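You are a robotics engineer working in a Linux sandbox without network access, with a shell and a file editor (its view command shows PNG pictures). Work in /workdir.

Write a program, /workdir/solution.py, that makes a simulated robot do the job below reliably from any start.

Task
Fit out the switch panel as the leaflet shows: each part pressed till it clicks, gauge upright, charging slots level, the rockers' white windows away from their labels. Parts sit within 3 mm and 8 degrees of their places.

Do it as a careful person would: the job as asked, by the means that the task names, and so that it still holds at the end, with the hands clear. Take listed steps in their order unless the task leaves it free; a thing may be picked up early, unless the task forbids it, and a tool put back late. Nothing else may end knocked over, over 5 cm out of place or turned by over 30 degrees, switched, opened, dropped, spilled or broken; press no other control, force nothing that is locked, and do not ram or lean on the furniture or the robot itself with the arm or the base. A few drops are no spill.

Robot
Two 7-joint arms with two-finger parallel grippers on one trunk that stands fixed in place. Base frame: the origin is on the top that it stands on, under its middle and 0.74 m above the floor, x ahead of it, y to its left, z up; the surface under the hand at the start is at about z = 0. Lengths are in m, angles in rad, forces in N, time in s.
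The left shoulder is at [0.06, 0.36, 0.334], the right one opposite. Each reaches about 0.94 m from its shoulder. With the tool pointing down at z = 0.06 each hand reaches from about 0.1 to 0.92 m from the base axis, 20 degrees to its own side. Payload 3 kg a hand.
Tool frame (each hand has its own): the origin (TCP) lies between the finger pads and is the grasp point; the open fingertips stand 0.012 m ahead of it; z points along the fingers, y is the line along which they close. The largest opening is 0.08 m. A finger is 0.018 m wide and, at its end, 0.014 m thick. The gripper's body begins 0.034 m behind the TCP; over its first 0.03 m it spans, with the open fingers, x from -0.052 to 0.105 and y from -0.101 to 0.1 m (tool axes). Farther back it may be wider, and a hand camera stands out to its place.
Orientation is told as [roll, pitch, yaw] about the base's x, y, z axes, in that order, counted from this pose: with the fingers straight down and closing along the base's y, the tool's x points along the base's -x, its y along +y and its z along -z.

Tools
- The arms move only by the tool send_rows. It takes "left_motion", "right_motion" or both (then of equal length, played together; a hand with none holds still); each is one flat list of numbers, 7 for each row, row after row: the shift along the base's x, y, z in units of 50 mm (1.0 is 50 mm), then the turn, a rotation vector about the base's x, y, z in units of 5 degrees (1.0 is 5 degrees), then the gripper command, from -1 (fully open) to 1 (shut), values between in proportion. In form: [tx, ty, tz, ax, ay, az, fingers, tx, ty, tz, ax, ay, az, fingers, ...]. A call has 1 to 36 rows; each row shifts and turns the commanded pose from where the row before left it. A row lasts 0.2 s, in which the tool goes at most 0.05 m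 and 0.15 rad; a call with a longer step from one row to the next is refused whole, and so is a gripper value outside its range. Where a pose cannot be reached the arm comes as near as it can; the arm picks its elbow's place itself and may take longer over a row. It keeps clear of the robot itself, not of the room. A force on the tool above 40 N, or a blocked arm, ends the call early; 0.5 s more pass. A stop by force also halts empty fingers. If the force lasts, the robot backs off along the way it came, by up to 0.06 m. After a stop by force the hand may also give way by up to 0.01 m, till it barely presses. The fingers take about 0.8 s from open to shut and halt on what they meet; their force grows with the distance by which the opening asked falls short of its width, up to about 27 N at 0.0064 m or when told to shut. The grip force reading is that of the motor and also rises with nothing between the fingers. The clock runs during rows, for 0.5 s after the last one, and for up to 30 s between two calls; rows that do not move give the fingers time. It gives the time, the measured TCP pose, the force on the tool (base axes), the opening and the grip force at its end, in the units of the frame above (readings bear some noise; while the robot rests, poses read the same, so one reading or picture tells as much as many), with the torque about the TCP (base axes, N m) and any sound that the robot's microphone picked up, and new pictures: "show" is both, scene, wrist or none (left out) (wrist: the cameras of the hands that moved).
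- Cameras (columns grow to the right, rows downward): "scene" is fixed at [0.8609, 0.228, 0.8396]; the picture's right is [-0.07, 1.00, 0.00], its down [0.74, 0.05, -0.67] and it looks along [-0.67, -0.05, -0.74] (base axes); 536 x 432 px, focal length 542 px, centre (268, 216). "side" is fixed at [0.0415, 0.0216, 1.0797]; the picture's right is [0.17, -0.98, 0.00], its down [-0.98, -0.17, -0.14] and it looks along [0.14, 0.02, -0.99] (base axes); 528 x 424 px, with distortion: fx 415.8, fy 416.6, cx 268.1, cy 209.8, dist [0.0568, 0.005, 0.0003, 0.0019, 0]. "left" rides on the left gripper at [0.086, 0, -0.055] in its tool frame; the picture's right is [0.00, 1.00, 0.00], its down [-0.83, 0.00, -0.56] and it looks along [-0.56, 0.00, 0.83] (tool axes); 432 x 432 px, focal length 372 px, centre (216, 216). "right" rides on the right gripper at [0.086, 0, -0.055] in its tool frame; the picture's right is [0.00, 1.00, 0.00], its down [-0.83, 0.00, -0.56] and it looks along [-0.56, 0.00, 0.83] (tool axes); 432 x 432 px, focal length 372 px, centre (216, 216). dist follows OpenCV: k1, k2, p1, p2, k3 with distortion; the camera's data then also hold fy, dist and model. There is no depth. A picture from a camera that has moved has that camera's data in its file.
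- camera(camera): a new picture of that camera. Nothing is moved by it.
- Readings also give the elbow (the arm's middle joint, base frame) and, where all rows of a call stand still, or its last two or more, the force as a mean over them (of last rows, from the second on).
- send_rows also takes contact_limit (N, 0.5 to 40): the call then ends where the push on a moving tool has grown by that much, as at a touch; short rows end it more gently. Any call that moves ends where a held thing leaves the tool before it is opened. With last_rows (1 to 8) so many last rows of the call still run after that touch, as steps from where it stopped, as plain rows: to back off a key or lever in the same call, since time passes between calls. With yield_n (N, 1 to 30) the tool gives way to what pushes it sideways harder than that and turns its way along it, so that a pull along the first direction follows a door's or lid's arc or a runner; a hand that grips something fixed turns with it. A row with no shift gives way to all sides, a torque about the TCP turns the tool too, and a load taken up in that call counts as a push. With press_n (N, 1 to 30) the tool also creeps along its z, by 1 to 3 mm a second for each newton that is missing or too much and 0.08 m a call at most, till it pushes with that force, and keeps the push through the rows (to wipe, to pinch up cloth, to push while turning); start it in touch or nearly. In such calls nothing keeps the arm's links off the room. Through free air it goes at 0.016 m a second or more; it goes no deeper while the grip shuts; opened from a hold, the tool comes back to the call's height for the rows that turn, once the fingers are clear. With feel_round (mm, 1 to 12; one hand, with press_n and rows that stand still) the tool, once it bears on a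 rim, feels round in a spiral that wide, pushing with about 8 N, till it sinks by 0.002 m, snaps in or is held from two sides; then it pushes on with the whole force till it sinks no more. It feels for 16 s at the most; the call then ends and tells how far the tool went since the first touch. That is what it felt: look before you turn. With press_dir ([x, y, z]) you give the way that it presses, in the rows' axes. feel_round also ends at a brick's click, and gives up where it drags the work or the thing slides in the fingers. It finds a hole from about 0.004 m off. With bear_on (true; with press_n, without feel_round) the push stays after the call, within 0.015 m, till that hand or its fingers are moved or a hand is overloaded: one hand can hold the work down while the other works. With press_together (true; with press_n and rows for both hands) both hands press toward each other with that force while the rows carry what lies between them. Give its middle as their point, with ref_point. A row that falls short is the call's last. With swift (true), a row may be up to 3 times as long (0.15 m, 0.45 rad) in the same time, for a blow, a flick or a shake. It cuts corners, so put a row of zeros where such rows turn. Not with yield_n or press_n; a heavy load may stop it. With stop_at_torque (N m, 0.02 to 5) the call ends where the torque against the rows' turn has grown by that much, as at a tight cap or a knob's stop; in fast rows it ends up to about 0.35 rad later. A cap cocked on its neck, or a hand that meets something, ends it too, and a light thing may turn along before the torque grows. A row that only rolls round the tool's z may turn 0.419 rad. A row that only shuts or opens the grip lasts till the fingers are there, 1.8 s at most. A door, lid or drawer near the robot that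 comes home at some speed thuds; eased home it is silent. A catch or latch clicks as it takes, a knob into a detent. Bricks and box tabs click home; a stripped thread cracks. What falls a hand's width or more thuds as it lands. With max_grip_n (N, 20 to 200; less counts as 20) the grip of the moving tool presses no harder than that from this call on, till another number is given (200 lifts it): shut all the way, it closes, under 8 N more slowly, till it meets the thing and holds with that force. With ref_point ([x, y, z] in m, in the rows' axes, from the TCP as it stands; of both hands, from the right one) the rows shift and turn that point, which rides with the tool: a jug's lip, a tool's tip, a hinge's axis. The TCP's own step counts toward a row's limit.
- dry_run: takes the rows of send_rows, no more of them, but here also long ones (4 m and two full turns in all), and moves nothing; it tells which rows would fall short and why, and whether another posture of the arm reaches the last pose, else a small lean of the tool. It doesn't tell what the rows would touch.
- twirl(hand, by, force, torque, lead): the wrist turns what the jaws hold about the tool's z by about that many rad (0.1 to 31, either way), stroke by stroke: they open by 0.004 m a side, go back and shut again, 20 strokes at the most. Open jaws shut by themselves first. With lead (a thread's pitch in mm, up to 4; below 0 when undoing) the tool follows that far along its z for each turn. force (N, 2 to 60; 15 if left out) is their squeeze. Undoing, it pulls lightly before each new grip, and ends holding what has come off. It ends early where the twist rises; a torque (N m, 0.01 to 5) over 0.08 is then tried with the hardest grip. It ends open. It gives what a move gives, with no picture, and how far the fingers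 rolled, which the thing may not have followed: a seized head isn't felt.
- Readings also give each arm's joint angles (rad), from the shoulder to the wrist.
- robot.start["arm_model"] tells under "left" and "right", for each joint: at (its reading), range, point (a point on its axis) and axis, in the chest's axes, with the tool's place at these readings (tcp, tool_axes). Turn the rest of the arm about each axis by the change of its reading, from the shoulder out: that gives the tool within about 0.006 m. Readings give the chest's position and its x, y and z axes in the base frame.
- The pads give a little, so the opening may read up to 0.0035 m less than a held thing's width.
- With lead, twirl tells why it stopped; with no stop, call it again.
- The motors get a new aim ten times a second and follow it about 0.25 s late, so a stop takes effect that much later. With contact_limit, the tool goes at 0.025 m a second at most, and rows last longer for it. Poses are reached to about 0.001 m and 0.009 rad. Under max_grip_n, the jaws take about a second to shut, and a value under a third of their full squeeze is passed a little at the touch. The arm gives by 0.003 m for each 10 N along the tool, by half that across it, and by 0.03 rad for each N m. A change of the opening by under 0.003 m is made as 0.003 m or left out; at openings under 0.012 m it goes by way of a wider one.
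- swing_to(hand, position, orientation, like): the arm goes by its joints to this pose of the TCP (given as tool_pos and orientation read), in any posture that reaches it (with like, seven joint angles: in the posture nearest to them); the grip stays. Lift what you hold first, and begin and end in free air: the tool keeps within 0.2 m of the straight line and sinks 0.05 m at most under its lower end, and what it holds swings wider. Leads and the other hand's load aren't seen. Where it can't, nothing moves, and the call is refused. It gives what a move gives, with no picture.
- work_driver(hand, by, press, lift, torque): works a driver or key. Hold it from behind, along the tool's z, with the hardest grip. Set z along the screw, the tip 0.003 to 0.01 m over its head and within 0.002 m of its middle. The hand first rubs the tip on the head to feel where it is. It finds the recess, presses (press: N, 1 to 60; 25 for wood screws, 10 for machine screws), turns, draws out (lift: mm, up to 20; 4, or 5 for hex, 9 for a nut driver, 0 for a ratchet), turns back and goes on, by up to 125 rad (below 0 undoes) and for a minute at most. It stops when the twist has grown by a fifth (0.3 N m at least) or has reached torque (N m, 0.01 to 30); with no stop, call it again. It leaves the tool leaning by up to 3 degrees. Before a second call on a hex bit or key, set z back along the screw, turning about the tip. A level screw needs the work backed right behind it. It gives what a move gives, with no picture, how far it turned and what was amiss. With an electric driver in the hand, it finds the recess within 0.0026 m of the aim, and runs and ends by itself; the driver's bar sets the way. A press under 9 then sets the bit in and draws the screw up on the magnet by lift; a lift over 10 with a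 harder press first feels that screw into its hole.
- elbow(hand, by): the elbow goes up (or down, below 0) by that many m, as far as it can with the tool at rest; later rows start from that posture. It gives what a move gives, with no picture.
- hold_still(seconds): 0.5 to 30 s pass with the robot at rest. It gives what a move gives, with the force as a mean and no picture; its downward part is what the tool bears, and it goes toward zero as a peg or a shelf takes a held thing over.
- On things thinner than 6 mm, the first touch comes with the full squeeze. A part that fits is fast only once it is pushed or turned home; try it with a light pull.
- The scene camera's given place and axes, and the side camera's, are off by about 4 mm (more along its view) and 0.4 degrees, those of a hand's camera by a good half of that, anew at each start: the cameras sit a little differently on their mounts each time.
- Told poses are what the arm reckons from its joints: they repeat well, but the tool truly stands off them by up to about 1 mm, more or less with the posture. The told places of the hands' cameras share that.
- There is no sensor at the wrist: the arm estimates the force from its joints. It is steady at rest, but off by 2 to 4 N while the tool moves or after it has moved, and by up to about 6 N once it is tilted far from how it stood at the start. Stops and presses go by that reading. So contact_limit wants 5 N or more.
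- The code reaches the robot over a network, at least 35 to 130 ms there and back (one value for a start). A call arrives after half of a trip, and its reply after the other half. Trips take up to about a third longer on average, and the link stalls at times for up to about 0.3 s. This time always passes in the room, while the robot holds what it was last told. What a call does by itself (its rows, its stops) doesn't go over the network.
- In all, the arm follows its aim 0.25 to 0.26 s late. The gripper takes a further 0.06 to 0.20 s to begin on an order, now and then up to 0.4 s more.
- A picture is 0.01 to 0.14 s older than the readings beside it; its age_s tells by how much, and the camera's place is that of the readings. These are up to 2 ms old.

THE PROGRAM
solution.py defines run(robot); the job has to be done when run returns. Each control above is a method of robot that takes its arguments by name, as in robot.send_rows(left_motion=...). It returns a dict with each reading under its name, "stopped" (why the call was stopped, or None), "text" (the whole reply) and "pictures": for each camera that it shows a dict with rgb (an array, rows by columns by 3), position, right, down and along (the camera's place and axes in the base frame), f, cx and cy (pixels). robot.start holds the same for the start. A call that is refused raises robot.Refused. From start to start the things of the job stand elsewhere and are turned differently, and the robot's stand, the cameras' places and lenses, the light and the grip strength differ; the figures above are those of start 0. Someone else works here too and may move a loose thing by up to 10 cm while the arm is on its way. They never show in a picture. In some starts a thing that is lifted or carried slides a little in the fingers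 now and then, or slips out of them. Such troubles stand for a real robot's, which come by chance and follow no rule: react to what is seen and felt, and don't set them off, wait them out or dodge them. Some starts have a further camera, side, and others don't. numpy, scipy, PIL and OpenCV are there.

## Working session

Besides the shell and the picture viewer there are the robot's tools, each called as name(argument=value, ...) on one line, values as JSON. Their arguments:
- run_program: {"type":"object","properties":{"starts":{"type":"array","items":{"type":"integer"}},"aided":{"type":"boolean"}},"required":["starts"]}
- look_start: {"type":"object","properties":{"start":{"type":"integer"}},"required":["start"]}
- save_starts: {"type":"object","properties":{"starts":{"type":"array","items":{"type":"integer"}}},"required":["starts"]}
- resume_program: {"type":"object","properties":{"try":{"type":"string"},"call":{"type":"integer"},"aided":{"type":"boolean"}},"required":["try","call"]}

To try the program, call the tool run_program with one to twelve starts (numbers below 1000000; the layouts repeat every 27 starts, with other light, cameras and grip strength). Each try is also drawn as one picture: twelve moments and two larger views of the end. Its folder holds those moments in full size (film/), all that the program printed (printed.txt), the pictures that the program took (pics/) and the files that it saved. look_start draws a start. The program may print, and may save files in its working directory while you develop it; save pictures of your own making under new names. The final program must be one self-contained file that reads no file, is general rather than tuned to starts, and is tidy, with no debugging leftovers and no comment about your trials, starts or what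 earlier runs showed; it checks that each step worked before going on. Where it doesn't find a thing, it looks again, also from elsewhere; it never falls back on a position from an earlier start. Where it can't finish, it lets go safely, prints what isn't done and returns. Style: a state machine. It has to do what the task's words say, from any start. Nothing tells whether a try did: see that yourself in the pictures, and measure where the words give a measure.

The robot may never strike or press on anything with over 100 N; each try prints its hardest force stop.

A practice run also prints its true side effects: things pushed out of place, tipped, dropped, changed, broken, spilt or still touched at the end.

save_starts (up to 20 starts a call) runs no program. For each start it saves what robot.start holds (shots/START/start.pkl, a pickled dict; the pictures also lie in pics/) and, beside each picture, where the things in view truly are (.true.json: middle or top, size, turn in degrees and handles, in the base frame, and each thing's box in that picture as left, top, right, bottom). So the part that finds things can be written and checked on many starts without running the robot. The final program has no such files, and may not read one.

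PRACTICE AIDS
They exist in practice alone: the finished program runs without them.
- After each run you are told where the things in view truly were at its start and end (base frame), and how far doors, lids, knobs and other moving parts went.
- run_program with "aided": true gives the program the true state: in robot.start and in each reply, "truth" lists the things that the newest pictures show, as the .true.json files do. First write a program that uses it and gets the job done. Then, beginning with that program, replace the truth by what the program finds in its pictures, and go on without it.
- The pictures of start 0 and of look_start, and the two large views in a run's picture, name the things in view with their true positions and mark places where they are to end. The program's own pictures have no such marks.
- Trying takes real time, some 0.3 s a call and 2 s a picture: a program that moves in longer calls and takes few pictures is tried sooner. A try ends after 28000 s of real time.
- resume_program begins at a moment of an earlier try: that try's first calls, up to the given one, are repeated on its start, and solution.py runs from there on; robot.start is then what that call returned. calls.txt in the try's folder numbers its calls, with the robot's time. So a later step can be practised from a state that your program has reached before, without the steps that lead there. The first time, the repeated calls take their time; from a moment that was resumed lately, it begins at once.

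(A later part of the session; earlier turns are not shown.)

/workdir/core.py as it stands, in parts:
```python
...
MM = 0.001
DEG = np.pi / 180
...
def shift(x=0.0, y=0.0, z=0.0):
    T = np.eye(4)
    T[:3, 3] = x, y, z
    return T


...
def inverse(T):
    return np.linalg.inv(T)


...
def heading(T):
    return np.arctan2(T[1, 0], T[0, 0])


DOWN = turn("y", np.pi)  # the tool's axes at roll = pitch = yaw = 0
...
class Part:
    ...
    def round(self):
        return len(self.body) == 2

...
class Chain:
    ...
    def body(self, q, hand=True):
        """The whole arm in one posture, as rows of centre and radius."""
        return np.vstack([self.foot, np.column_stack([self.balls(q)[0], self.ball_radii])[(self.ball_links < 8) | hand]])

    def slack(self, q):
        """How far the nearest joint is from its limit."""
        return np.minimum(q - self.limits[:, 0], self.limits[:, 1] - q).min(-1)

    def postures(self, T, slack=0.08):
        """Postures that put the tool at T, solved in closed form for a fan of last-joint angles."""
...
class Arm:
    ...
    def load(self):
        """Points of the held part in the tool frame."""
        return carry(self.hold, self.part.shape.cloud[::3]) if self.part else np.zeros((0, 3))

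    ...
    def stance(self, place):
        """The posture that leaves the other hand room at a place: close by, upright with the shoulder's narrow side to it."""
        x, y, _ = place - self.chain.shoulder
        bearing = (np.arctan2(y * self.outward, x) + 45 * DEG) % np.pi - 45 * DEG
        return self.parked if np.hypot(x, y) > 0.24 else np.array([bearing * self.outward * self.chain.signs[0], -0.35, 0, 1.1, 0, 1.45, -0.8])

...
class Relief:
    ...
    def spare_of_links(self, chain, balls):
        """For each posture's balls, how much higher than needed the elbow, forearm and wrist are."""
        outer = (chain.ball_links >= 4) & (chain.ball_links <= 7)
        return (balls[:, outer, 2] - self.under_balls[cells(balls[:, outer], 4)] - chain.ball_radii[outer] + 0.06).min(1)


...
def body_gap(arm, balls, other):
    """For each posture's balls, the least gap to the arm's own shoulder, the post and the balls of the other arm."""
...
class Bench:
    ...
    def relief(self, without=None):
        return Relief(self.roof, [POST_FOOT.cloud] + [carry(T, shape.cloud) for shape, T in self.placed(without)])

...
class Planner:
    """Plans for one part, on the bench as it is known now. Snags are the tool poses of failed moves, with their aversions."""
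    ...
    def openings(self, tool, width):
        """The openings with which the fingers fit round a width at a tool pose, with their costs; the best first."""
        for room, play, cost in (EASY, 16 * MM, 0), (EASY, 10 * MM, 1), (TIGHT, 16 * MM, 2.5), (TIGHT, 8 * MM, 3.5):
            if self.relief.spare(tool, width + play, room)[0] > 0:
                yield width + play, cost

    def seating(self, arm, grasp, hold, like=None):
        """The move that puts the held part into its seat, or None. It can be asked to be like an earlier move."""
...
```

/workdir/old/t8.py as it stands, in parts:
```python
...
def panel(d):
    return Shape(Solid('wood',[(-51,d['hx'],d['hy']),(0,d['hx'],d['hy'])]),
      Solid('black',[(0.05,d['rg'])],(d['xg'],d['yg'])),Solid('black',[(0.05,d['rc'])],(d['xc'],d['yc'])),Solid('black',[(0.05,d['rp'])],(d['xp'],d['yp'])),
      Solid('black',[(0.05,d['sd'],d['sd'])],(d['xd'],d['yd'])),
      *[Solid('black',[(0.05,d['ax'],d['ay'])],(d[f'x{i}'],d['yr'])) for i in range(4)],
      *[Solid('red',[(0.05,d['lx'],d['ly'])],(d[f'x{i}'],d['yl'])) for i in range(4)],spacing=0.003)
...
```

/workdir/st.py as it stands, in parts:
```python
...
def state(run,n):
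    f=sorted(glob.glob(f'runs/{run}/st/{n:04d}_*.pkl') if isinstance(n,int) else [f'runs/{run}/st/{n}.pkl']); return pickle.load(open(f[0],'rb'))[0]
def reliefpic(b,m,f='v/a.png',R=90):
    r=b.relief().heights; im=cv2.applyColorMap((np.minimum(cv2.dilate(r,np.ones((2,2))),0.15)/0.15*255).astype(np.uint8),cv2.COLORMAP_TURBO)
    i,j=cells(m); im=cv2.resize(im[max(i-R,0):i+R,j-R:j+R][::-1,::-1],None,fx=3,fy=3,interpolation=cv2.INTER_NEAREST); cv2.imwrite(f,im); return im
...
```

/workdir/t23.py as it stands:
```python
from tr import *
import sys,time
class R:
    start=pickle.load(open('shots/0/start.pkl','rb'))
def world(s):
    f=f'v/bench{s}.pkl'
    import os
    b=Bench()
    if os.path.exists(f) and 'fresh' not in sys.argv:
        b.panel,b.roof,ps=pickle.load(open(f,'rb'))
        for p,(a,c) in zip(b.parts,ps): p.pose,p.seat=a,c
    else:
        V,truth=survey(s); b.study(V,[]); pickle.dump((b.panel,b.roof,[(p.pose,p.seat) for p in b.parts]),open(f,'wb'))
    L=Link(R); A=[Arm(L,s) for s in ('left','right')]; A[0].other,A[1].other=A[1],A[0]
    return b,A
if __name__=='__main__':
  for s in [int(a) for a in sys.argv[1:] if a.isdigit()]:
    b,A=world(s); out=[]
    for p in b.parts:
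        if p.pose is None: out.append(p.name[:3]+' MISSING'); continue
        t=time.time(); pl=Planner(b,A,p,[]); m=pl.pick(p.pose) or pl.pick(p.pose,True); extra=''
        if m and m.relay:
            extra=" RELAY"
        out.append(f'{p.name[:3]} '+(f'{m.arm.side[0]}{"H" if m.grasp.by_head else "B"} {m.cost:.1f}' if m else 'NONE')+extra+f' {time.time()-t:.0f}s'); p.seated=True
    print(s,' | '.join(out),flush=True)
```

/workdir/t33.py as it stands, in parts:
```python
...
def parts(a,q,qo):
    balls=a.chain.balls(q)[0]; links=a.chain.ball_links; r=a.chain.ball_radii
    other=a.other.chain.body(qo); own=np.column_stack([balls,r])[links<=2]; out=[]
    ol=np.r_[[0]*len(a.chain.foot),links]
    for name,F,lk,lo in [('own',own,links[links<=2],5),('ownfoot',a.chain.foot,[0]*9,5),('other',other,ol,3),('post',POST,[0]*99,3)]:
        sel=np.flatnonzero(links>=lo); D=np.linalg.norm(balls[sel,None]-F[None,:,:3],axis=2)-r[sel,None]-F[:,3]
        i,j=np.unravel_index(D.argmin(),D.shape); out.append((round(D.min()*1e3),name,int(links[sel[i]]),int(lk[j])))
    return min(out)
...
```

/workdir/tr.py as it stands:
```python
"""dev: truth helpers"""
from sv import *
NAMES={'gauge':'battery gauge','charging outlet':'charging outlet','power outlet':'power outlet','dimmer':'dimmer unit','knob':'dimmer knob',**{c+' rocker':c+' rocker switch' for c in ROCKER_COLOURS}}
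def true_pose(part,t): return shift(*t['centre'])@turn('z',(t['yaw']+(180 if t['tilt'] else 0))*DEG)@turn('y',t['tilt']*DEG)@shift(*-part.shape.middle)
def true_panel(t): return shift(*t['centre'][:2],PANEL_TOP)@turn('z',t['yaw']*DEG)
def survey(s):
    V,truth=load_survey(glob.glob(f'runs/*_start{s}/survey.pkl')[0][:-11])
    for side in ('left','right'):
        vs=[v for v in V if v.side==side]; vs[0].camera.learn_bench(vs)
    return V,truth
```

```bash
cd /workdir; cat src/c_arm.py src/f_room.py src/h_bench.py
```

```text
# ================================================================================== kinematics

# The arm stretched straight up, from its shoulder: each joint's axis and a point on it.
JOINT_AXES = "zyzyzyz"
ELBOW, WRIST, TCP = np.array([[0.0825, 0, 0.316], [0, 0, 0.700], [-0.088, 0, 0.907]])
JOINT_POINTS = np.array([[0, 0, 0], [0, 0, 0], [0, 0, 0], ELBOW, WRIST, WRIST, TCP])
# The right arm's links in that posture as capsules: link, both ends, radius. The left arm is its mirror image.
LINK_CAPSULES = [
    (1, (0, 0, -0.19), (0, -0.03, -0.05), 0.065), (1, (0, -0.07, 0), (0, 0, 0), 0.065),
    (2, (0, 0.07, 0), (0, 0, 0), 0.065), (2, (0, 0.03, 0.06), (0, 0, 0.19), 0.065),
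    (3, (0, 0, 0.19), (0.06, 0.04, 0.29), 0.062), (3, (0.0825, 0.055, 0.316), ELBOW, 0.06),
    (4, (0.0825, -0.055, 0.316), ELBOW, 0.06), (4, (0.06, -0.04, 0.34), (0, 0, 0.42), 0.062),
    (5, (0, 0, 0.42), (0, 0.01, 0.50), 0.062), (5, (0, 0.06, 0.53), (0, 0.09, 0.64), 0.04),
    (5, (0, 0.075, 0.70), WRIST, 0.055), (6, WRIST, (-0.088, 0, 0.70), 0.05),
    (6, (-0.088, 0, 0.685), (-0.088, 0, 0.75), 0.048), (7, (-0.088, 0, 0.77), (-0.088, 0, 0.79), 0.048)]
# The hand as capsules in the tool frame, for coarse checks.
HAND_CAPSULES = [
    ((0, -0.075, -0.068), (0, 0.075, -0.068), 0.042), ((-0.03, 0, -0.057), (-0.03, 0, -0.057), 0.034),
    ((0.03, 0, -0.10), (0.087, 0, -0.058), 0.03), ((0, -0.045, -0.008), (0, 0.045, -0.008), 0.024)]


def capsule_balls(a, b, radius):
    a, b = np.array(a, float), np.array(b, float)
    count = 1 + int(np.ceil(np.linalg.norm(b - a) / (0.8 * radius)))
    return [(*(a + share * (b - a)), radius) for share in np.linspace(0, 1, count)]


# The post between the arms as balls, less the gap that the robot keeps from itself, and its low parts as a shape.
POST = np.array([(0, 0, 0.02, 0.03), *capsule_balls((0, 0, 0.1), (-0.1, 0, 0.65), 0.015)])
POST_FOOT = Shape(Solid(None, [(0, 55), (35, 55)]), Solid(None, [(0, 90, 26), (105, 90, 26)], (-23, 0)))
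ROBOT_FEET = [((0.05, 0.36), 0.125), ((0.05, -0.36), 0.125), ((-0.02, 0), 0.095)]  # where the robot hides the bench
BENCH_BACK = 0.03  # the robot stands at the bench's back edge, with only the aisle behind this line


class Chain:
    """One arm's kinematics and shape. Joint angles q are in the robot's own signs."""

    def __init__(self, model, chest):
        self.shoulder = carry(chest, np.array(model["point"][0]))
        self.limits = np.array(model["range"])
        self.signs = np.array([np.sign(model["axis"][0][2]) if axis == "z" else 1.0 for axis in JOINT_AXES])
        balls = [(link, *ball) for link, *capsule in LINK_CAPSULES for ball in capsule_balls(*capsule)]
        balls += [(8, *ball) for capsule in HAND_CAPSULES for ball in capsule_balls(*capsule)]
        balls = np.array(balls)
        self.ball_links, self.ball_centres, self.ball_radii = balls[:, 0].astype(int), balls[:, 1:4] * [1, self.signs[0], 1], balls[:, 4]
        self.foot = np.array([(self.shoulder[0] - 0.01, self.shoulder[1], z, radius) for z, radius in [(0, 0.085), (0.06, 0.08), (0.12, 0.065)]]
                             + [(*self.shoulder[:2], z, 0.058) for z in (0.17, 0.22, 0.28, 0.33)])

    def frames(self, q):
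        """For postures (n, 7), the poses (n, 9, 4, 4) of the foot, the seven links and the tool."""
        angles = np.atleast_2d(q) * self.signs
        frames = np.empty((len(angles), 9, 4, 4))
        frames[:, 0], frames[:, 1:8:2], frames[:, 2:8:2], frames[:, 8] = shift(*self.shoulder), turn("z", angles[:, ::2]), turn("y", angles[:, 1::2]), shift(*TCP)
        frames[:, 1:8, :3, 3] = JOINT_POINTS - (frames[:, 1:8, :3, :3] @ JOINT_POINTS[..., None])[..., 0]
        for link in range(1, 9):
            frames[:, link] = frames[:, link - 1] @ frames[:, link]
        return frames

    def tool(self, q):
        return self.frames(q)[0, 8]

    def balls(self, q):
        frames = self.frames(q)
        return np.concatenate([carry(frames[:, link], self.ball_centres[self.ball_links == link]) for link in range(1, 9)], 1)

    def body(self, q, hand=True):
        """The whole arm in one posture, as rows of centre and radius."""
        return np.vstack([self.foot, np.column_stack([self.balls(q)[0], self.ball_radii])[(self.ball_links < 8) | hand]])

    def slack(self, q):
        """How far the nearest joint is from its limit."""
        return np.minimum(q - self.limits[:, 0], self.limits[:, 1] - q).min(-1)

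    def postures(self, T, slack=0.08):
        """Postures that put the tool at T, solved in closed form for a fan of last-joint angles."""
        a7 = np.tile(np.linspace(*self.limits[6], 72) * self.signs[6], 2)
        R6 = (T @ turn("z", -a7))[:, :3, :3]
        reach = T[:3, 3] - R6 @ (TCP - WRIST) - self.shoulder
        upper, fore = ELBOW, WRIST - ELBOW
        cosine = ((reach ** 2).sum(1) - upper @ upper - fore @ fore) / (2 * np.linalg.norm(upper) * np.linalg.norm(fore))
        a4 = np.arctan2(upper[0], upper[2]) - np.arctan2(fore[0], fore[2]) + np.arccos(np.clip(cosine, -1, 1))
        in4 = turn("y", -a4)[:, :3, :3] @ upper + fore
        in6 = np.einsum("nji,nj->ni", R6, reach)
        ratio = in4[:, 2] / np.hypot(in6[:, 0], in6[:, 2])
        a6 = np.repeat([1, -1], len(a7) // 2) * np.arccos(np.clip(ratio, -1, 1)) - np.arctan2(in6[:, 0], in6[:, 2])
        in5 = np.einsum("nij,nj->ni", turn("y", a6)[:, :3, :3], in6)
        a5 = np.arctan2(0, in4[:, 0]) - np.arctan2(in5[:, 1], in5[:, 0])
        R3 = R6 @ (turn("y", -a6) @ turn("z", -a5) @ turn("y", -a4))[:, :3, :3]
        a1, a2, a3 = np.arctan2(R3[:, 1, 2], R3[:, 0, 2]), np.arccos(np.clip(R3[:, 2, 2], -1, 1)), np.arctan2(R3[:, 2, 1], -R3[:, 2, 0])
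        solved = (abs(cosine) < 1) & (abs(ratio) < 1)
        angles = np.vstack([np.column_stack([a1, a2, a3, a4, a5, a6, a7])[solved],
                            np.column_stack([a1 + np.pi, -a2, a3 + np.pi, a4, a5, a6, a7])[solved]])
        middle = self.limits.mean(1)
        q = middle + wrap(angles * self.signs - middle)
        return q[self.slack(q) > slack]

    def follow(self, q, T):
        """Bring postures (n, 7) to a nearby tool pose by the least joint motion; also tells which arrived."""
        q = np.array(np.atleast_2d(q))
        axes = np.array([np.eye(3)["xyz".index(axis)] for axis in JOINT_AXES]) * self.signs[:, None]
        for _ in range(8):
            frames = self.frames(q)
            links, tool = frames[:, 1:8], frames[:, 8]
            rest = T[:3, :3] @ tool[:, :3, :3].transpose(0, 2, 1)
            spin = (rest[:, [2, 0, 1], [1, 2, 0]] - rest[:, [1, 2, 0], [2, 0, 1]]) / 2
            error = np.hstack([T[:3, 3] - tool[:, :3, 3], 0.3 * spin])
            size = np.linalg.norm(error, axis=1)
            if size.max() < 2e-4:
                break
            along = np.einsum("nkij,kj->nki", links[..., :3, :3], axes)
            lever = tool[:, None, :3, 3] - np.einsum("nkij,kj->nki", links[..., :3, :3], JOINT_POINTS) - links[..., :3, 3]
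            J = np.concatenate([np.cross(along, lever), 0.3 * along], 2)
            error *= np.minimum(1, 0.045 / (size + 1e-9))[:, None]
            q += (J @ np.linalg.solve(J.transpose(0, 2, 1) @ J + 1e-5 * np.eye(6), error[..., None]))[..., 0]
        return q, size < 5e-4


# ======================================================================== the room for the arms

CELL = 3 * MM
MAP_CORNER, MAP_SHAPE = np.array([-0.25, -1.05]), (368, 700)
UNSEEN = 0.27  # the height assumed where the bench has not been seen
# Room that the hand keeps: cells sideways and height for its fingers and load, then the same for its body.
TIGHT, EASY, TRANSIT = (1, 0.8 * MM, 2, 2.5 * MM), (2, 0.8 * MM, 5, 8 * MM), (11, 30 * MM, 11, 30 * MM)
BODY_GAP, SWING_GAP = 0.024, 0.048  # room that the robot keeps from itself on straight lines and in swings


def cells(points, size=1):
    index = ((points[..., :2] - MAP_CORNER) / CELL).astype(int).clip(0, np.array(MAP_SHAPE) - 1) // size
    return index[..., 0], index[..., 1]


def cell_points(z=0.0):
    places = (np.moveaxis(np.indices(MAP_SHAPE), 0, -1) + 0.5) * CELL + MAP_CORNER
    return np.dstack([places, np.full(MAP_SHAPE, z)])


def widen(heights, count):
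    return cv2.dilate(heights, cv2.getStructuringElement(cv2.MORPH_ELLIPSE if count > 1 else cv2.MORPH_RECT, (2 * count + 1,) * 2))


class Relief:
    """The heights of all that stands on the bench: unknown things (roof) and the points of known ones."""

    def __init__(self, roof, clouds=()):
        self.heights = np.maximum(roof, 1.7 * MM).astype(np.float32)
        for cloud in clouds:
            np.maximum.at(self.heights, cells(cloud), cloud[:, 2].astype(np.float32))
        self.widened = functools.lru_cache(None)(lambda count: widen(self.heights, count))
        coarse = self.heights.reshape(MAP_SHAPE[0] // 4, 4, -1, 4).max((1, 3))
        across = np.hypot(*np.mgrid[-6:7, -6:7]) * 4 * CELL
        self.under_balls = ndimage.grey_dilation(coarse, footprint=across < 0.072, structure=np.sqrt(np.maximum(0.072 ** 2 - across ** 2, 0)))

    def spare(self, tools, opening, room, load=None):
        """For each tool pose, how much higher than needed the hand and its load are."""
        body, fingers = hand_points(round(opening / MM))
        if load is not None:
            fingers = np.vstack([fingers, load])
        spare = []
        for points, (count, height) in zip((fingers, body), (room[:2], room[2:])):
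            points = carry(np.reshape(tools, (-1, 4, 4)), points)
            spare.append((points[..., 2] - self.widened(count)[cells(points)]).min(1) - height)
        return np.minimum(*spare)

    def spare_of_links(self, chain, balls):
        """For each posture's balls, how much higher than needed the elbow, forearm and wrist are."""
        outer = (chain.ball_links >= 4) & (chain.ball_links <= 7)
        return (balls[:, outer, 2] - self.under_balls[cells(balls[:, outer], 4)] - chain.ball_radii[outer] + 0.06).min(1)


def ball_gap(centres, radii, others, other_radii):
    """For each set of centres (n, balls, 3), the least gap between its balls and the other balls, 0.06 at most."""
    if others.ndim == 2 and len(centres):
        near = ((others > centres.min((0, 1)) - 0.2) & (others < centres.max((0, 1)) + 0.2)).all(1)
        others, other_radii = others[near], other_radii[near]
    centres, others = centres.astype(np.float32), others.astype(np.float32)
    squares = (centres ** 2).sum(2)[..., None] + (others ** 2).sum(-1)[..., None, :] - 2 * centres @ np.swapaxes(others, -1, -2)
    return ((np.sqrt(abs(squares)) - other_radii.astype(np.float32)).min(2, initial=1) - radii).min(1, initial=0.06)


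def body_gap(arm, balls, other):
    """For each posture's balls, the least gap to the arm's own shoulder, the post and the balls of the other arm."""
    links, radii = arm.chain.ball_links, arm.chain.ball_radii
    around = np.vstack([other, POST])
    return np.min([ball_gap(balls[:, links >= 5], radii[links >= 5], balls[:, links <= 2], radii[links <= 2]),
                   ball_gap(balls[:, links >= 5], radii[links >= 5], arm.chain.foot[:, :3], arm.chain.foot[:, 3]),
                   ball_gap(balls[:, links >= 3], radii[links >= 3], around[:, :3], around[:, 3])], 0)


def along(path, spacing):
    """Poses closely spaced along straight lines through the path, and where its own poses are among them."""
    poses, marks = [path[0]], [0]
    for start, end in zip(path, path[1:]):
        distance, angle = gap(start, end)
        count = int(np.ceil(max(distance / spacing, angle / 0.2, 0.5)))
        poses += [between(start, end, share) for share in np.arange(1, count + 1) / count]
        marks.append(len(poses) - 1)
    return np.array(poses), marks


@dataclass
class Way:
    """Straight lines from a gate in free air to a last pose, with the arm's postures at the corners."""
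    path: list
    postures: list
    other_q: np.ndarray  # how the other arm has to stand meanwhile
    cost: float


def find_way(arm, path, relief, other_q, hands_meet=False):
    """The way along the path in the most comfortable posture that keeps clear all along, or None."""
    chain = arm.chain
    q = chain.postures(path[-1], 0.06)
    q, other = q[::1 + len(q) // 40], arm.other.chain.body(other_q, hand=not hands_meet)
    poses, marks = along(path[::-1], 0.04)
    history, strain = np.zeros((len(q), 0, 7)), np.zeros(len(q))
    for T, (least_gap, least_slack) in zip(poses, [(BODY_GAP, 0.06)] * (len(poses) - 1) + [(SWING_GAP, 0.12)]):
        if not len(q):
            return None
        q, arrived = chain.follow(q, T)
        balls, slack = chain.balls(q), chain.slack(q)
        gaps = body_gap(arm, balls, other)
        good = arrived & (slack > least_slack) & (q[:, 3] > 0.6) & (gaps > least_gap) & (relief.spare_of_links(chain, balls) > 0)
        strain = np.maximum(strain, 6 * np.maximum(0.3 - slack, 0) + np.interp(gaps, [BODY_GAP, 0.033, 0.05], [6, 1, 0]) + 3 * np.maximum(1.1 - q[:, 3], 0))
        q, strain, history = q[good], strain[good], np.concatenate([history, q[:, None]], 1)[good]
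    if not len(q):
        return None
    cost = strain + 0.25 * np.linalg.norm(q[:, [2, 4]], axis=1) ** 2
    return Way(list(path), list(history[cost.argmin(), marks[::-1]]), other_q, cost.min())


def find_route(arm, goal, relief):
    """Postures through which the arm can swing to the goal posture, clear of the robot and the bench."""
    chain, start, other = arm.chain, arm.q, arm.other.balls()

    def margins(q):
        balls = chain.balls(q)
        return np.array([body_gap(arm, balls, other) - SWING_GAP, relief.spare_of_links(chain, balls) - 0.02,
                         relief.spare(chain.frames(q)[:, 8], arm.opening, TRANSIT, arm.load)])

    def sweep(a, b):
        return np.linspace(a, b, 2 + int(abs(b - a).max() / 0.08))

    def clear(a, b):
        return (margins(sweep(a, b)).min(1) > needed).all()

    def pieces(a, b):
        places = chain.frames(sweep(a, b))[:, 8, :3, 3]
        bulge = np.linalg.norm(places - np.linspace(places[0], places[-1], len(places)), axis=1).max()
        if abs(b - a).max() < 1.3 and bulge < 0.08 and places[:, 2].min() > min(places[0, 2], places[-1, 2]) - 0.03:
            return [b]
        return pieces(a, (a + b) / 2) + pieces((a + b) / 2, b)

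    needed = np.minimum(margins(np.array([start, goal])).min(1) - 3 * MM, 0)
    if clear(start, goal):
        return pieces(start, goal)
    random = np.random.default_rng(0)
    for spread_of_tries in np.linspace(0.05, 0.7, 150):
        via = start + random.uniform(0.2, 0.8) * (goal - start)
        via[1:6] += random.uniform(0, 2 * spread_of_tries + 0.3) * (arm.parked - via)[1:6]
        via += spread_of_tries * random.normal(size=7) * 0.6
        if chain.slack(via) > 0.15 and margins(via[None]).min() > 0.01 and clear(start, via) and clear(via, goal):
            return pieces(start, via) + pieces(via, goal)
    raise Refusal(f"no clear route for the {arm.side} arm")


def viewpoint(arm, eye, target, relief):
    """The most comfortable way to put the arm's camera at the eye, looking at the target, or None."""
    forward = unit(np.subtract(target, eye))
    right = unit(np.cross(forward, [0.01, 0, 1]))
    camera = pose(eye, np.column_stack([right, np.cross(forward, right), forward]))
    tools = camera @ turn("z", np.arange(0, 360, 30) * DEG) @ inverse(CAMERA_MOUNT)
    ways = [find_way(arm, [T], relief, arm.other.q) for T in tools[relief.spare(tools, arm.opening, TRANSIT, arm.load) > 0]]
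    for way in filter(None, ways):
        way.cost += 0.25 * np.linalg.norm(way.postures[0] - arm.q) + 1.5 * way.path[0][2, 2]
    return min(filter(None, ways), key=lambda way: way.cost, default=None)


class Bench:
    """What is known about the bench: the panel, its parts and the heights of everything else."""

    def __init__(self):
        self.panel, self.parts = None, leaflet_parts()
        self.roof = np.full(MAP_SHAPE, UNSEEN, np.float32)
        self.doubts = []  # parts and places at which a closer look did not find them

    @property
    def seated(self):
        return [part for part in self.parts if part.seated]

    def placed(self, without=None):
        """Shapes and poses of the panel, the seated parts and the resting ones."""
        if self.panel is None:
            return []
        return [(PANEL, self.panel)] + [(part.shape, self.panel @ part.seat if part.seated else part.pose)
                                        for part in self.parts if part is not without and (part.seated or part.pose is not None)]

    def relief(self, without=None):
        return Relief(self.roof, [POST_FOOT.cloud] + [carry(T, shape.cloud) for shape, T in self.placed(without)])

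    def near(self, place, without, radius=0.13):
        """Solids and poses of the things that may hide what is at a place."""
        return [(shape.solids[:1] if shape is PANEL else shape.solids, T) for shape, T in self.placed(without)
                if np.linalg.norm(T[:2, 3] - place[:2]) < radius + shape.radius]

    def study(self, views, held):
        """Learn everything anew from a survey's views."""
        self.find_panel(views)
        roof = carve(views)
        loose = [part for part in self.parts if not part.seated and part not in held]
        for part in loose:
            part.pose = None
        for part in sorted(loose, key=lambda part: -PAINTS.index(part.paint)):
            self.find_part(part, views, roof)
        for shape, T in self.placed():
            corners = carry(T, shape.corners)
            footprint = np.zeros(MAP_SHAPE, np.float32)
            cv2.fillConvexPoly(footprint, cv2.convexHull(np.column_stack(cells(corners)[::-1]).astype(np.int32)), 1)
            top = corners[:, 2].max()
            for cells_round, height in (1, 1), (3, top + 0.03), (7, 0.022), (10 if shape is PANEL else 0, 0.03):
                roof[roof < widen(footprint, cells_round) * height] = 0
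        for centre, radius in ROBOT_FEET:
            roof[np.linalg.norm(cell_points()[..., :2] - centre, axis=2) < radius] = 0
        roof[cell_points()[..., 0] < BENCH_BACK] = 0
        self.roof = np.maximum(roof, widen(roof * (roof > 0.17), 4))

    def find_panel(self, views):
        headings = np.arange(0, 360, 3) * DEG if self.panel is None else heading(self.panel) + np.arange(-60, 61, 3) * DEG
        cameras = list({view.camera: None for view in views if self.panel is None})
        panel, match = calibrate(spot_panel(views, headings), views, self.seated, cameras)
        if match < 0.55:
            raise Missing("the panel was not found")
        if self.panel is None:
            for colour, column in zip(read_labels(panel, views), ROCKER_COLUMNS):
                next(part for part in self.parts if part.paint == colour).seat = shift(column * MM, ROCKER_ROW * MM)
        self.panel = panel

    def find_part(self, part, views, roof):
        """Search the likeliest places on the bench first, then the panel's top, then less likely places."""
        x, y, _ = np.moveaxis(abs(carry(inverse(self.panel), cell_points())), 2, 0)
        on_panel, remote = (x < 0.13) & (y < 0.075), np.maximum(np.hypot(x, y) - 0.3, 0)
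        if part.last_place is not None:
            remote = np.minimum(remote + 0.2, np.maximum(np.linalg.norm((cell_points() - part.last_place)[..., :2], axis=2) - 0.1, 0))
        known, seat = [carry(T, shape.corners) for shape, T in self.placed()], self.panel @ part.seat
        score = patches(part.paint, views, known, 0) + 0.5 * stand_out(np.float32(roof > 0.012), 3, 10)
        places = likely_places(score, (widen(roof, 3) > 0) & (roof < 0.12) & ~on_panel, 0.6 * remote, 0)

        def searches():
            yield matches(part, places[:12], views, self.panel)
            on_top = likely_places(patches(part.paint, views, known[1:], PANEL_TOP), on_panel, 0, PANEL_TOP)
            yield matches(part, on_top[:12], views, self.panel) + [settle(part, seat, views_of(seat[:3, 3], views, self.panel, 4), 3)]
            yield matches(part, places[12:24], views, self.panel)
            yield matches(part, places[24:36], views, self.panel)

        best = 0.42
        for found in searches():
            for T, match in found:
                match -= 0.1 * self.doubts_about(part, T) + 0.25 * remote[cells(T[:3, 3])]
                if match > best and not self.taken(carry(T, part.shape.middle), part):
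                    best, part.pose, part.marks_read = match, T, False
            if best > 0.58:
                break
        if part.pose is not None:
            part.pose = turned_by_marks(part, part.pose, views_of(part.pose[:3, 3] - [0, 0, 0.02], views, self.panel, 8))

    def find_again(self, part, place, views):
        """Find a part that has just been let go near a place."""
        T, match = max([settle(part, T, views, 6) for _, T in guesses(part, place, views)], key=lambda option: option[1])
        part.last_place, part.marks_read = place, False
        part.pose = turned_by_marks(part, T, views) if match > 0.45 else None

    def doubt(self, part):
        """Give up where the part was thought to be."""
        part.last_place, part.pose = part.pose[:3, 3], None
        self.doubts.append((part, part.last_place))

    def doubts_about(self, part, T):
        return sum(doubted is part and np.linalg.norm(place - T[:3, 3]) < 0.02 for doubted, place in self.doubts)

    def taken(self, place, part):
        return any(np.linalg.norm(carry(T, shape.middle) - place) < 0.018 for shape, T in self.placed(part)[1:])


def turned_by_marks(part, T, views):
    """The part's pose T, turned about its axis to agree with the marks on its face where the views show them."""
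    angle = read_marks(part, [(view, T) for view in views]) if part.marks else 0
    part.marks_read |= angle is not None
    return T @ turn("z", angle or 0)
```

```bash
cd /workdir; ls runs/022_start30; du -sh runs/022_start30/*|sort -h|tail -5; grep -n "red rocker" runs/022_start30/trace.txt | head -40; cat st.py
```

```text
calls.txt
film
film.png
fit
log.pkl
printed.txt
solution.py
st
trace.txt
1.3M	runs/022_start30/film.png
2.7M	runs/022_start30/film
87M	runs/022_start30/fit
1.3G	runs/022_start30/log.pkl
15G	runs/022_start30/st
130:361 t=544/603 approach [red rocker] right rough 2.9
131:366 t=551/608 inspect [red rocker]
133:367 t=551/609 pick [red rocker] right rough 2.1
134:372 t=560/615 decide [red rocker]
135:372 t=560/615 lay_down [red rocker]
136:384 t=576/635 choose [red rocker]
137:384 t=576/636 approach [red rocker] right rough 0.6
138:389 t=583/641 inspect [red rocker]
140:390 t=583/642 pick [red rocker] right rough 0.6
141:395 t=592/648 decide [red rocker]
142:395 t=592/648 lay_down [red rocker]
143:406 t=610/675 choose [red rocker]
144:406 t=610/675 approach [red rocker] left rough 0.6
145:415 t=626/686 inspect [red rocker]
147:416 t=626/688 pick [red rocker] left rough 0.6
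148:421 t=635/695 decide [red rocker]
149:421 t=635/695 lay_down [red rocker]
150:433 t=652/714 choose [red rocker]
151:433 t=652/715 approach [red rocker] right rough 0.9
152:442 t=667/725 inspect [red rocker]
154:443 t=667/726 pick [red rocker] right rough 0.7
155:448 t=676/733 decide [red rocker]
156:448 t=676/733 lay_down [red rocker]
157:460 t=698/759 choose [red rocker]
158:460 t=698/760 approach [red rocker] right rough 0.4
159:464 t=702/763 inspect [red rocker]
161:465 t=702/765 pick [red rocker] right rough 0.4
162:470 t=711/771 decide [red rocker]
163:470 t=711/771 lay_down [red rocker]
164:484 t=738/803 choose [red rocker]
165:484 t=738/804 approach [red rocker] right rough 0.5
166:491 t=748/809 inspect [red rocker]
168:492 t=748/811 pick [red rocker] right rough 0.5
169:497 t=757/817 decide [red rocker]
170:497 t=757/817 lay_down [red rocker]
171:508 t=776/843 choose [red rocker]
172:508 t=776/844 approach [red rocker] left rough 0.5
173:517 t=791/854 inspect [red rocker]
175:518 t=791/855 pick [red rocker] left rough 0.5
176:523 t=800/861 decide [red rocker]
from tr import *
import sys,time,devlog,glob
np.set_printoptions(linewidth=200,suppress=True,precision=3)
def state(run,n):
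    f=sorted(glob.glob(f'runs/{run}/st/{n:04d}_*.pkl') if isinstance(n,int) else [f'runs/{run}/st/{n}.pkl']); return pickle.load(open(f[0],'rb'))[0]
def reliefpic(b,m,f='v/a.png',R=90):
    r=b.relief().heights; im=cv2.applyColorMap((np.minimum(cv2.dilate(r,np.ones((2,2))),0.15)/0.15*255).astype(np.uint8),cv2.COLORMAP_TURBO)
    i,j=cells(m); im=cv2.resize(im[max(i-R,0):i+R,j-R:j+R][::-1,::-1],None,fx=3,fy=3,interpolation=cv2.INTER_NEAREST); cv2.imwrite(f,im); return im
def views_in(run,a,b,job):
    L=devlog.load('runs/'+run); st={}; V=[]; arms={x.side:x for x in job.arms}; truth={}
    for i,(name,k,o) in enumerate(L[:b+1]):
        st.update(o)
        if name=='camera' and i>=a:
            job.link.readings.update(st); arm=arms[k['camera']]
            V.append(View(o['pictures'][arm.side],arm.camera,arm.opening,np.vstack([arm.balls(hand=False),arm.other.balls()]))); V[-1].n=i
            for t in o.get('truth') or []: truth[t['name']]=t
    return V,truth
```

```bash
cd /workdir; export OPENBLAS_NUM_THREADS=1; cd runs/022_start30; rm log.pkl; ls st | awk -F_ '$1+0>460' | sed 's|^|st/|' | xargs rm; ls fit | awk -F_ '$1+0>460' | sed 's|^|fit/|' | xargs rm; cd ../..; rm -rf runs/00[2-9]*/st runs/01[0-5]*/st; df -h . | tail -1
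cat > t60.py <<'E'
from st import *
import core
job=state('022_start30','0384_choose'); b=job.bench; part=job.part
print(part.name, b.panel[:3,3], heading(b.panel)/DEG, (b.panel@part.seat)[:3,3])
for p in b.parts[5:]:
    P=Planner(b,job.arms,p,[])
    for arm in job.arms:
        ok=[]
        for i,g in enumerate(p.grasps):
            if g.kind=='head':
                tool=b.panel@p.seat@g.tool
                fits=next(P.openings(shift(z=3*MM)@tool,g.width),None)
                s=P.seating(arm,g,inverse(g.tool))
                ok.append((round(heading(tool@DOWN)/DEG),round(np.arcsin(tool[2,0])/DEG),bool(fits),len(arm.chain.postures(tool,0.06)),s and round(float(s.cost),1)))
        print(p.name,arm.side,[o for o in ok if o[2]])
reliefpic(b,b.panel[:3,3])
E
python t60.py
```

```text
/dev/vda        252G   15G   67G  18% /
red rocker [ 0.279 -0.323  0.051] -89.2360928531563 [ 0.252 -0.407  0.051]
red rocker left [(-89, -9, True, 17, None), (-89, -18, True, 23, None), (-89, -27, True, 27, None), (1, 0, True, 13, None), (1, -9, True, 13, None), (1, 9, True, 10, None), (1, -18, True, 15, None), (1, 18, True, 0, None), (1, -27, True, 16, None), (91, 9, True, 11, None), (91, 18, True, 13, None), (91, 27, True, 15, None), (-179, 0, True, 13, None), (-179, -9, True, 10, None), (-179, 9, True, 13, None), (-179, -18, True, 0, None), (-179, 18, True, 15, None), (-179, 27, True, 16, None)]
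red rocker right [(-89, -9, True, 39, None), (-89, -18, True, 47, None), (-89, -27, True, 50, None), (1, 0, True, 42, None), (1, -9, True, 18, None), (1, 9, True, 24, None), (1, -18, True, 0, None), (1, 18, True, 0, None), (1, -27, True, 0, None), (91, 9, True, 29, None), (91, 18, True, 35, None), (91, 27, True, 42, None), (-179, 0, True, 48, None), (-179, -9, True, 36, None), (-179, 9, True, 24, None), (-179, -18, True, 0, None), (-179, 18, True, 0, None), (-179, 27, True, 0, None)]
green rocker left [(-89, 0, True, 21, None), (-89, -9, True, 24, None), (-89, 9, True, 16, None), (-89, -18, True, 28, None), (-89, 18, True, 10, None), (-89, -27, True, 35, None), (-89, 27, True, 0, None), (1, 0, True, 20, None), (1, -9, True, 22, None), (1, 9, True, 23, None), (1, -18, True, 22, None), (1, 18, True, 21, 1.4), (1, -27, True, 24, None), (1, 27, True, 19, 0.3), (91, 0, True, 14, None), (91, -9, True, 12, None), (91, 9, True, 15, None), (91, -18, True, 10, None), (91, 18, True, 19, None), (91, -27, True, 0, None), (91, 27, True, 24, None), (-179, 0, True, 20, None), (-179, -9, True, 21, 0.8), (-179, 9, True, 22, None), (-179, -18, True, 23, 0.1), (-179, 18, True, 22, None), (-179, -27, True, 19, 1.3), (-179, 27, True, 24, None)]
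green rocker right [(-89, 0, True, 47, None), (-89, -9, True, 39, None), (-89, 9, True, 37, None), (-89, -18, True, 43, None), (-89, 18, True, 46, None), (-89, -27, True, 31, None), (-89, 27, True, 37, None), (1, 0, True, 28, None), (1, -9, True, 8, None), (1, 9, True, 24, None), (1, -18, True, 0, None), (1, 18, True, 0, None), (1, -27, True, 0, None), (1, 27, True, 16, None), (91, 0, True, 32, None), (91, -9, True, 21, None), (91, 9, True, 33, None), (91, -18, True, 30, None), (91, 18, True, 37, None), (91, -27, True, 29, None), (91, 27, True, 29, None), (-179, 0, True, 44, None), (-179, -9, True, 40, None), (-179, 9, True, 16, None), (-179, -18, True, 0, None), (-179, 18, True, 0, None), (-179, -27, True, 8, None), (-179, 27, True, 0, None)]
blue rocker left [(-89, 0, True, 25, 5.8), (-89, -9, True, 27, 2.8), (-89, 9, True, 22, None), (-89, -18, True, 32, 0.8), (-89, 18, True, 20, None), (-89, -27, True, 39, 1.7), (-89, 27, True, 15, None), (1, 0, True, 27, 4.1), (1, -9, True, 29, None), (1, 9, True, 26, 0.9), (1, -18, True, 25, None), (1, 18, True, 27, 0.2), (1, -27, True, 24, None), (1, 27, True, 25, 0.0), (91, 0, True, 15, 5.8), (91, -9, True, 16, None), (91, 9, True, 17, 2.8), (91, -18, True, 14, None), (91, 18, True, 19, 0.9), (91, -27, True, 13, None), (91, 27, True, 31, 0.5), (-179, 0, True, 27, 0.2), (-179, -9, True, 26, 0.1), (-179, 9, True, 29, 0.5), (-179, -18, True, 27, 0.0), (-179, 18, True, 30, 6.1), (-179, -27, True, 25, 1.3), (-179, 27, True, 32, None)]
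blue rocker right [(-89, 0, True, 49, None), (-89, -9, True, 41, None), (-89, 9, True, 41, None), (-89, -18, True, 29, None), (-89, 18, True, 46, None), (-89, -27, True, 11, None), (-89, 27, True, 51, None), (1, 0, True, 30, None), (1, -9, True, 22, None), (1, 9, True, 25, None), (1, -18, True, 0, None), (1, 18, True, 0, None), (1, -27, True, 0, None), (1, 27, True, 22, 2.1), (91, 0, True, 43, None), (91, -9, True, 27, None), (91, 9, True, 38, None), (91, -18, True, 30, None), (91, 18, True, 27, None), (91, -27, True, 35, None), (91, 27, True, 11, None), (-179, 0, True, 46, None), (-179, -9, True, 35, None), (-179, 9, True, 28, None), (-179, -18, True, 0, None), (-179, 18, True, 0, None), (-179, -27, True, 14, 3.3), (-179, 27, True, 0, None)]
yellow rocker left [(1, 0, True, 28, 0.0), (1, -9, True, 31, 0.0), (1, 9, True, 27, 0.0), (1, -18, True, 29, 0.0), (1, 18, True, 25, 0.0), (1, -27, True, 30, 4.3), (1, 27, True, 22, 0.0), (-179, 0, True, 28, 0.0), (-179, -9, True, 27, 0.0), (-179, 9, True, 31, 0.0), (-179, -18, True, 25, 0.0), (-179, 18, True, 34, 0.0), (-179, 27, True, 38, 4.3)]
yellow rocker right [(1, 0, True, 32, None), (1, -9, True, 40, None), (1, 9, True, 25, None), (1, -18, True, 32, None), (1, 18, True, 8, None), (1, -27, True, 6, None), (1, 27, True, 45, 1.6), (-179, 0, True, 44, None), (-179, -9, True, 25, None), (-179, 9, True, 46, None), (-179, -18, True, 8, None), (-179, 18, True, 32, None), (-179, 27, True, 6, None)]
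```

View /workdir/runs/022_start30/film.png

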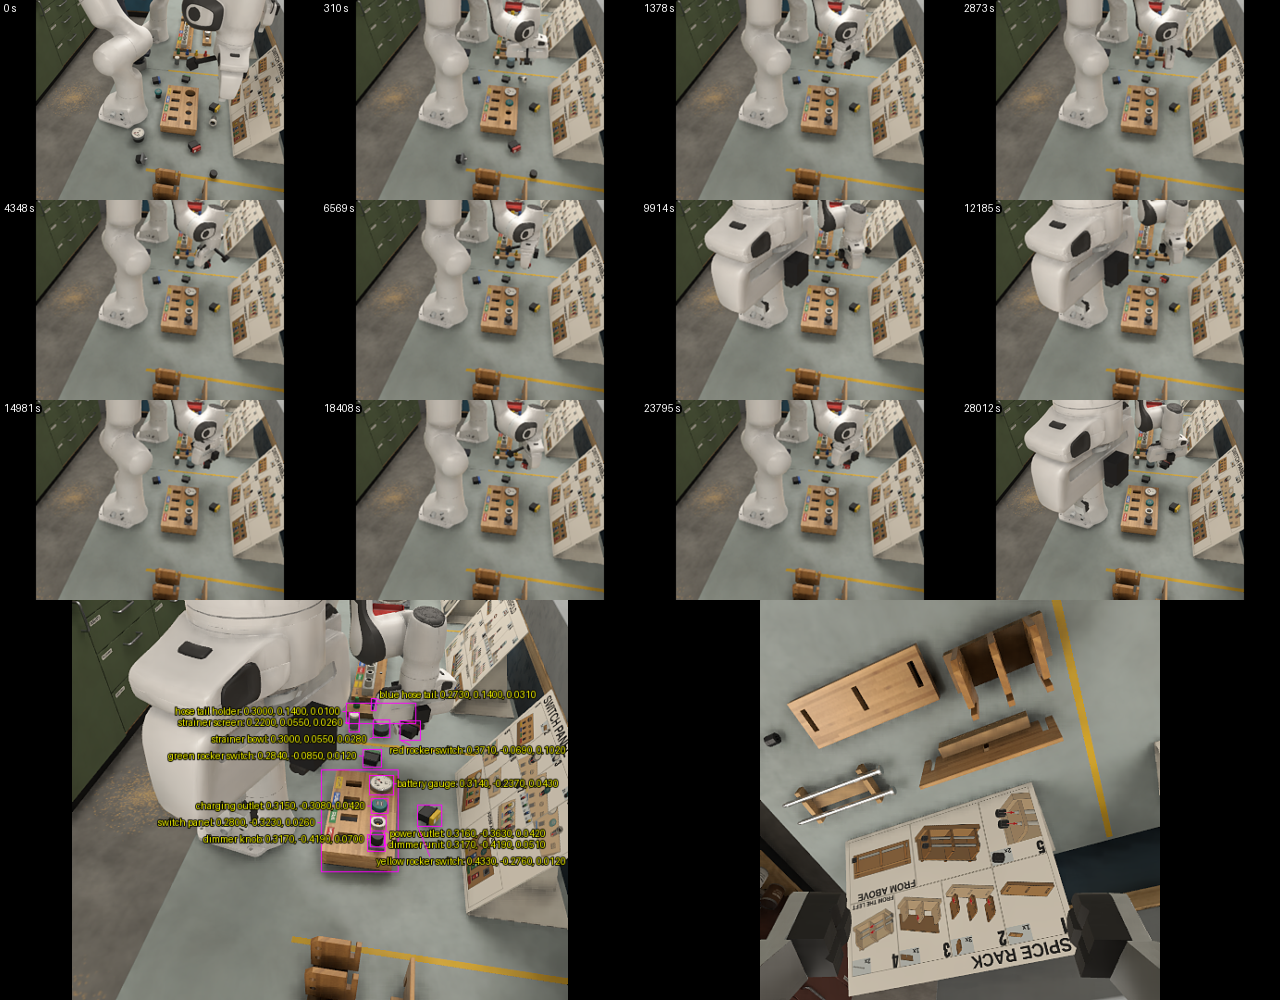

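```bash
cd /workdir; export OPENBLAS_NUM_THREADS=1; cat > t61.py <<'E'
from st import *
import core
job=state('022_start30','0384_choose'); b=job.bench; p=job.part
P=Planner(b,job.arms,p,[])
for arm in job.arms:
  ch=arm.chain
  for i,g in enumerate(p.grasps):
    if g.kind=='head':
        tool=b.panel@p.seat@g.tool
        fits=next(P.openings(shift(z=3*MM)@tool,g.width),None)
        if not fits: continue
        out=[]
        for dz in 0,0.062,0.1,0.15:
            T=shift(z=dz)@tool
            q=ch.postures(T,0.06)
            if not len(q): out.append('-'); continue
            other=arm.other.chain.body(arm.other.stance(tool[:3,3]))
            balls=ch.balls(q); gp=body_gap(arm,balls,other); ok=(P.relief.spare_of_links(ch,balls)>0)&(q[:,3]>0.6)
            k=np.argmax(gp-1*~ok)
            out.append(f'{gp[k]*1e3:.0f}/{ch.slack(q[k]):.2f}/{int(ok[k])}')
        print(arm.side,round(heading(tool@DOWN)/DEG),round(np.arcsin(tool[2,0])/DEG),out)
E
python t61.py
```

```text
left -89 -9 ['15/0.42/1', '-7/0.51/1', '-4/0.54/1', '16/0.55/1']
left -89 -18 ['13/0.69/1', '13/0.54/1', '8/0.56/1', '17/0.57/1']
left -89 -27 ['12/0.75/1', '13/0.80/1', '15/0.72/1', '18/0.75/1']
left 1 0 ['-5/0.37/1', '-15/0.48/1', '-7/0.48/1', '16/0.48/1']
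left 1 -9 ['-17/0.40/1', '-40/0.40/1', '-34/0.40/1', '-10/0.13/1']
left 1 9 ['13/0.24/1', '12/0.39/1', '22/0.43/1', '29/0.51/1']
left 1 -18 ['-20/0.32/1', '-58/0.32/1', '-60/0.10/1', '-33/0.31/1']
left 1 18 ['-', '-', '-', '-']
left 1 -27 ['-35/0.24/1', '-66/0.40/1', '-82/0.24/1', '-63/0.16/1']
left 91 9 ['15/0.43/1', '-7/0.51/1', '-5/0.54/1', '15/0.55/1']
left 91 18 ['13/0.48/1', '13/0.54/1', '8/0.57/1', '17/0.57/1']
left 91 27 ['12/0.32/1', '13/0.56/1', '15/0.73/1', '18/0.73/1']
left -179 0 ['-6/0.38/1', '-15/0.48/1', '-7/0.51/1', '16/0.50/1']
left -179 -9 ['12/0.25/1', '12/0.40/1', '22/0.43/1', '33/0.51/1']
left -179 9 ['-18/0.46/1', '-40/0.55/1', '-35/0.56/1', '-10/0.12/1']
left -179 -18 ['-', '-', '-', '-']
left -179 18 ['-20/0.52/1', '-58/0.59/1', '-60/0.09/1', '-33/0.28/1']
left -179 27 ['-36/0.56/1', '-66/0.71/1', '-82/0.24/1', '-63/0.15/1']
right -89 -9 ['16/0.14/1', '25/0.12/1', '-', '-']
right -89 -18 ['13/0.14/1', '20/0.13/1', '-', '-']
right -89 -27 ['12/0.16/1', '16/0.08/1', '-', '-']
right 1 0 ['22/0.07/1', '24/0.08/1', '-', '-']
right 1 -9 ['15/0.08/1', '18/0.09/1', '21/0.07/1', '-']
right 1 9 ['30/0.07/1', '-', '-', '-']
right 1 -18 ['-', '-', '-', '-']
right 1 18 ['-', '-', '-', '-1/0.08/1']
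right 1 -27 ['-', '-', '-', '-']
right 91 9 ['16/0.08/1', '13/0.08/1', '-', '-']
right 91 18 ['13/0.08/1', '8/0.06/1', '-', '-']
right 91 27 ['12/0.08/1', '13/0.07/1', '-', '-']
right -179 0 ['60/0.20/1', '24/0.08/1', '-', '-']
right -179 -9 ['60/0.15/1', '-', '-', '-']
right -179 9 ['15/0.08/1', '43/0.09/1', '41/0.10/1', '-']
right -179 -18 ['-', '-', '-', '34/0.06/1']
right -179 18 ['-', '-', '-', '-']
right -179 27 ['-', '-', '-', '-']
```

```bash
cd /workdir; export OPENBLAS_NUM_THREADS=1; cat t23b.py; ls v/bench* | tr '\n' ' '; cat calls.py; python - <<'E'
from st import *
job=state('022_start30','0384_choose')
print(job.arms[1].chain.limits.T)
for r in '022_start29','022_start41','022_start45','022_start37':
    L=devlog.load('runs/'+r); m=np.full(7,9.)
    for n,k,o in L:
        for a in job.arms:
            q=o.get(a.side+'_joint angles')
            if q is not None: m=np.minimum(m,np.minimum(q-a.chain.limits[:,0],a.chain.limits[:,1]-q))
    print(r,m)
E
```

```text
from t23 import *
for s in [int(a) for a in sys.argv[1:] if a.isdigit()]:
    b,A=world(s); out=[]
    for p in b.parts:
        if p.pose is None: out.append(p.name[:3]+' MISSING'); continue
        t=time.time(); pl=Planner(b,A,p,[]); m=pl.pick(p.pose) or pl.rough_pick(p.pose); extra=''
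        if m and m.grasp.kind=='rough':
            l=pl.laying(m.arm,m.grasp,inverse(m.grasp.tool)); extra=f'>{l.cost:.0f}' if l else '>NOLAY'
        out.append(f'{p.name[:3]} '+(f'{m.arm.side[0]}{m.grasp.kind[0].upper()} {m.cost:.0f}' if m else 'NONE')+extra+f' {time.time()-t:.0f}s'); p.seated=True
    print(s,' | '.join(out),flush=True)
v/bench27.pkl v/bench28.pkl v/bench29.pkl v/bench30.pkl v/bench31.pkl v/bench32.pkl v/bench33.pkl v/bench34.pkl v/bench35.pkl v/bench36.pkl v/bench37.pkl v/bench38.pkl v/bench39.pkl v/bench40.pkl v/bench41.pkl v/bench42.pkl v/bench43.pkl v/bench44.pkl v/bench45.pkl v/bench46.pkl v/bench47.pkl v/bench48.pkl v/bench49.pkl v/bench50.pkl v/bench51.pkl v/bench53.pkl import sys,devlog,numpy as np
L=devlog.load('runs/'+sys.argv[1]); a,b=(int(sys.argv[2]),int(sys.argv[3])) if len(sys.argv)>3 else (0,0)
for i,(name,k,o) in enumerate(L):
    if (a<=i<=b and i) or (not b and (o.get('stopped') or 'refused' in o)):
        h=k.get('hand') or k.get('camera') or ('left' if 'left_motion' in k else 'right')
        if 'refused' in o: print(i,name,h,np.round(k.get('position',[0]),3),o['refused']); continue
        m=np.array(k.get(h+'_motion',[0]*7)).reshape(-1,7)
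        if h+'_tool_pos' not in o: print(i,name,h,o['text'][:200] if name=='dry_run' else ''); continue
        print(i,name[:5],h[0],(m[:,:3].sum(0)*50).round(1),k.get('contact_limit',''),f"t{o['clock']:.1f}",np.round(np.array(o[h+'_tool_pos'])*1e3,1),'F',o[h+'_contact_force'],'w',o[h+'_width'],o[h+'_finger_force'],o.get('heard') or '',(o.get('stopped') or '')[:70])
[[-2.862 -1.728 -2.862  0.105 -2.862 -0.576 -3.648]
 [ 2.862  1.728  2.862  3.037  2.862  3.124  2.077]]
022_start29 [0.401 0.389 0.384 0.138 0.183 0.113 0.201]
022_start41 [0.616 0.628 0.899 0.208 1.007 0.494 0.147]
022_start45 [ 0.364  0.405  1.061  0.178  0.857  0.258 -0.003]
022_start37 [0.563 0.243 0.471 0.087 0.176 0.122 0.243]
```

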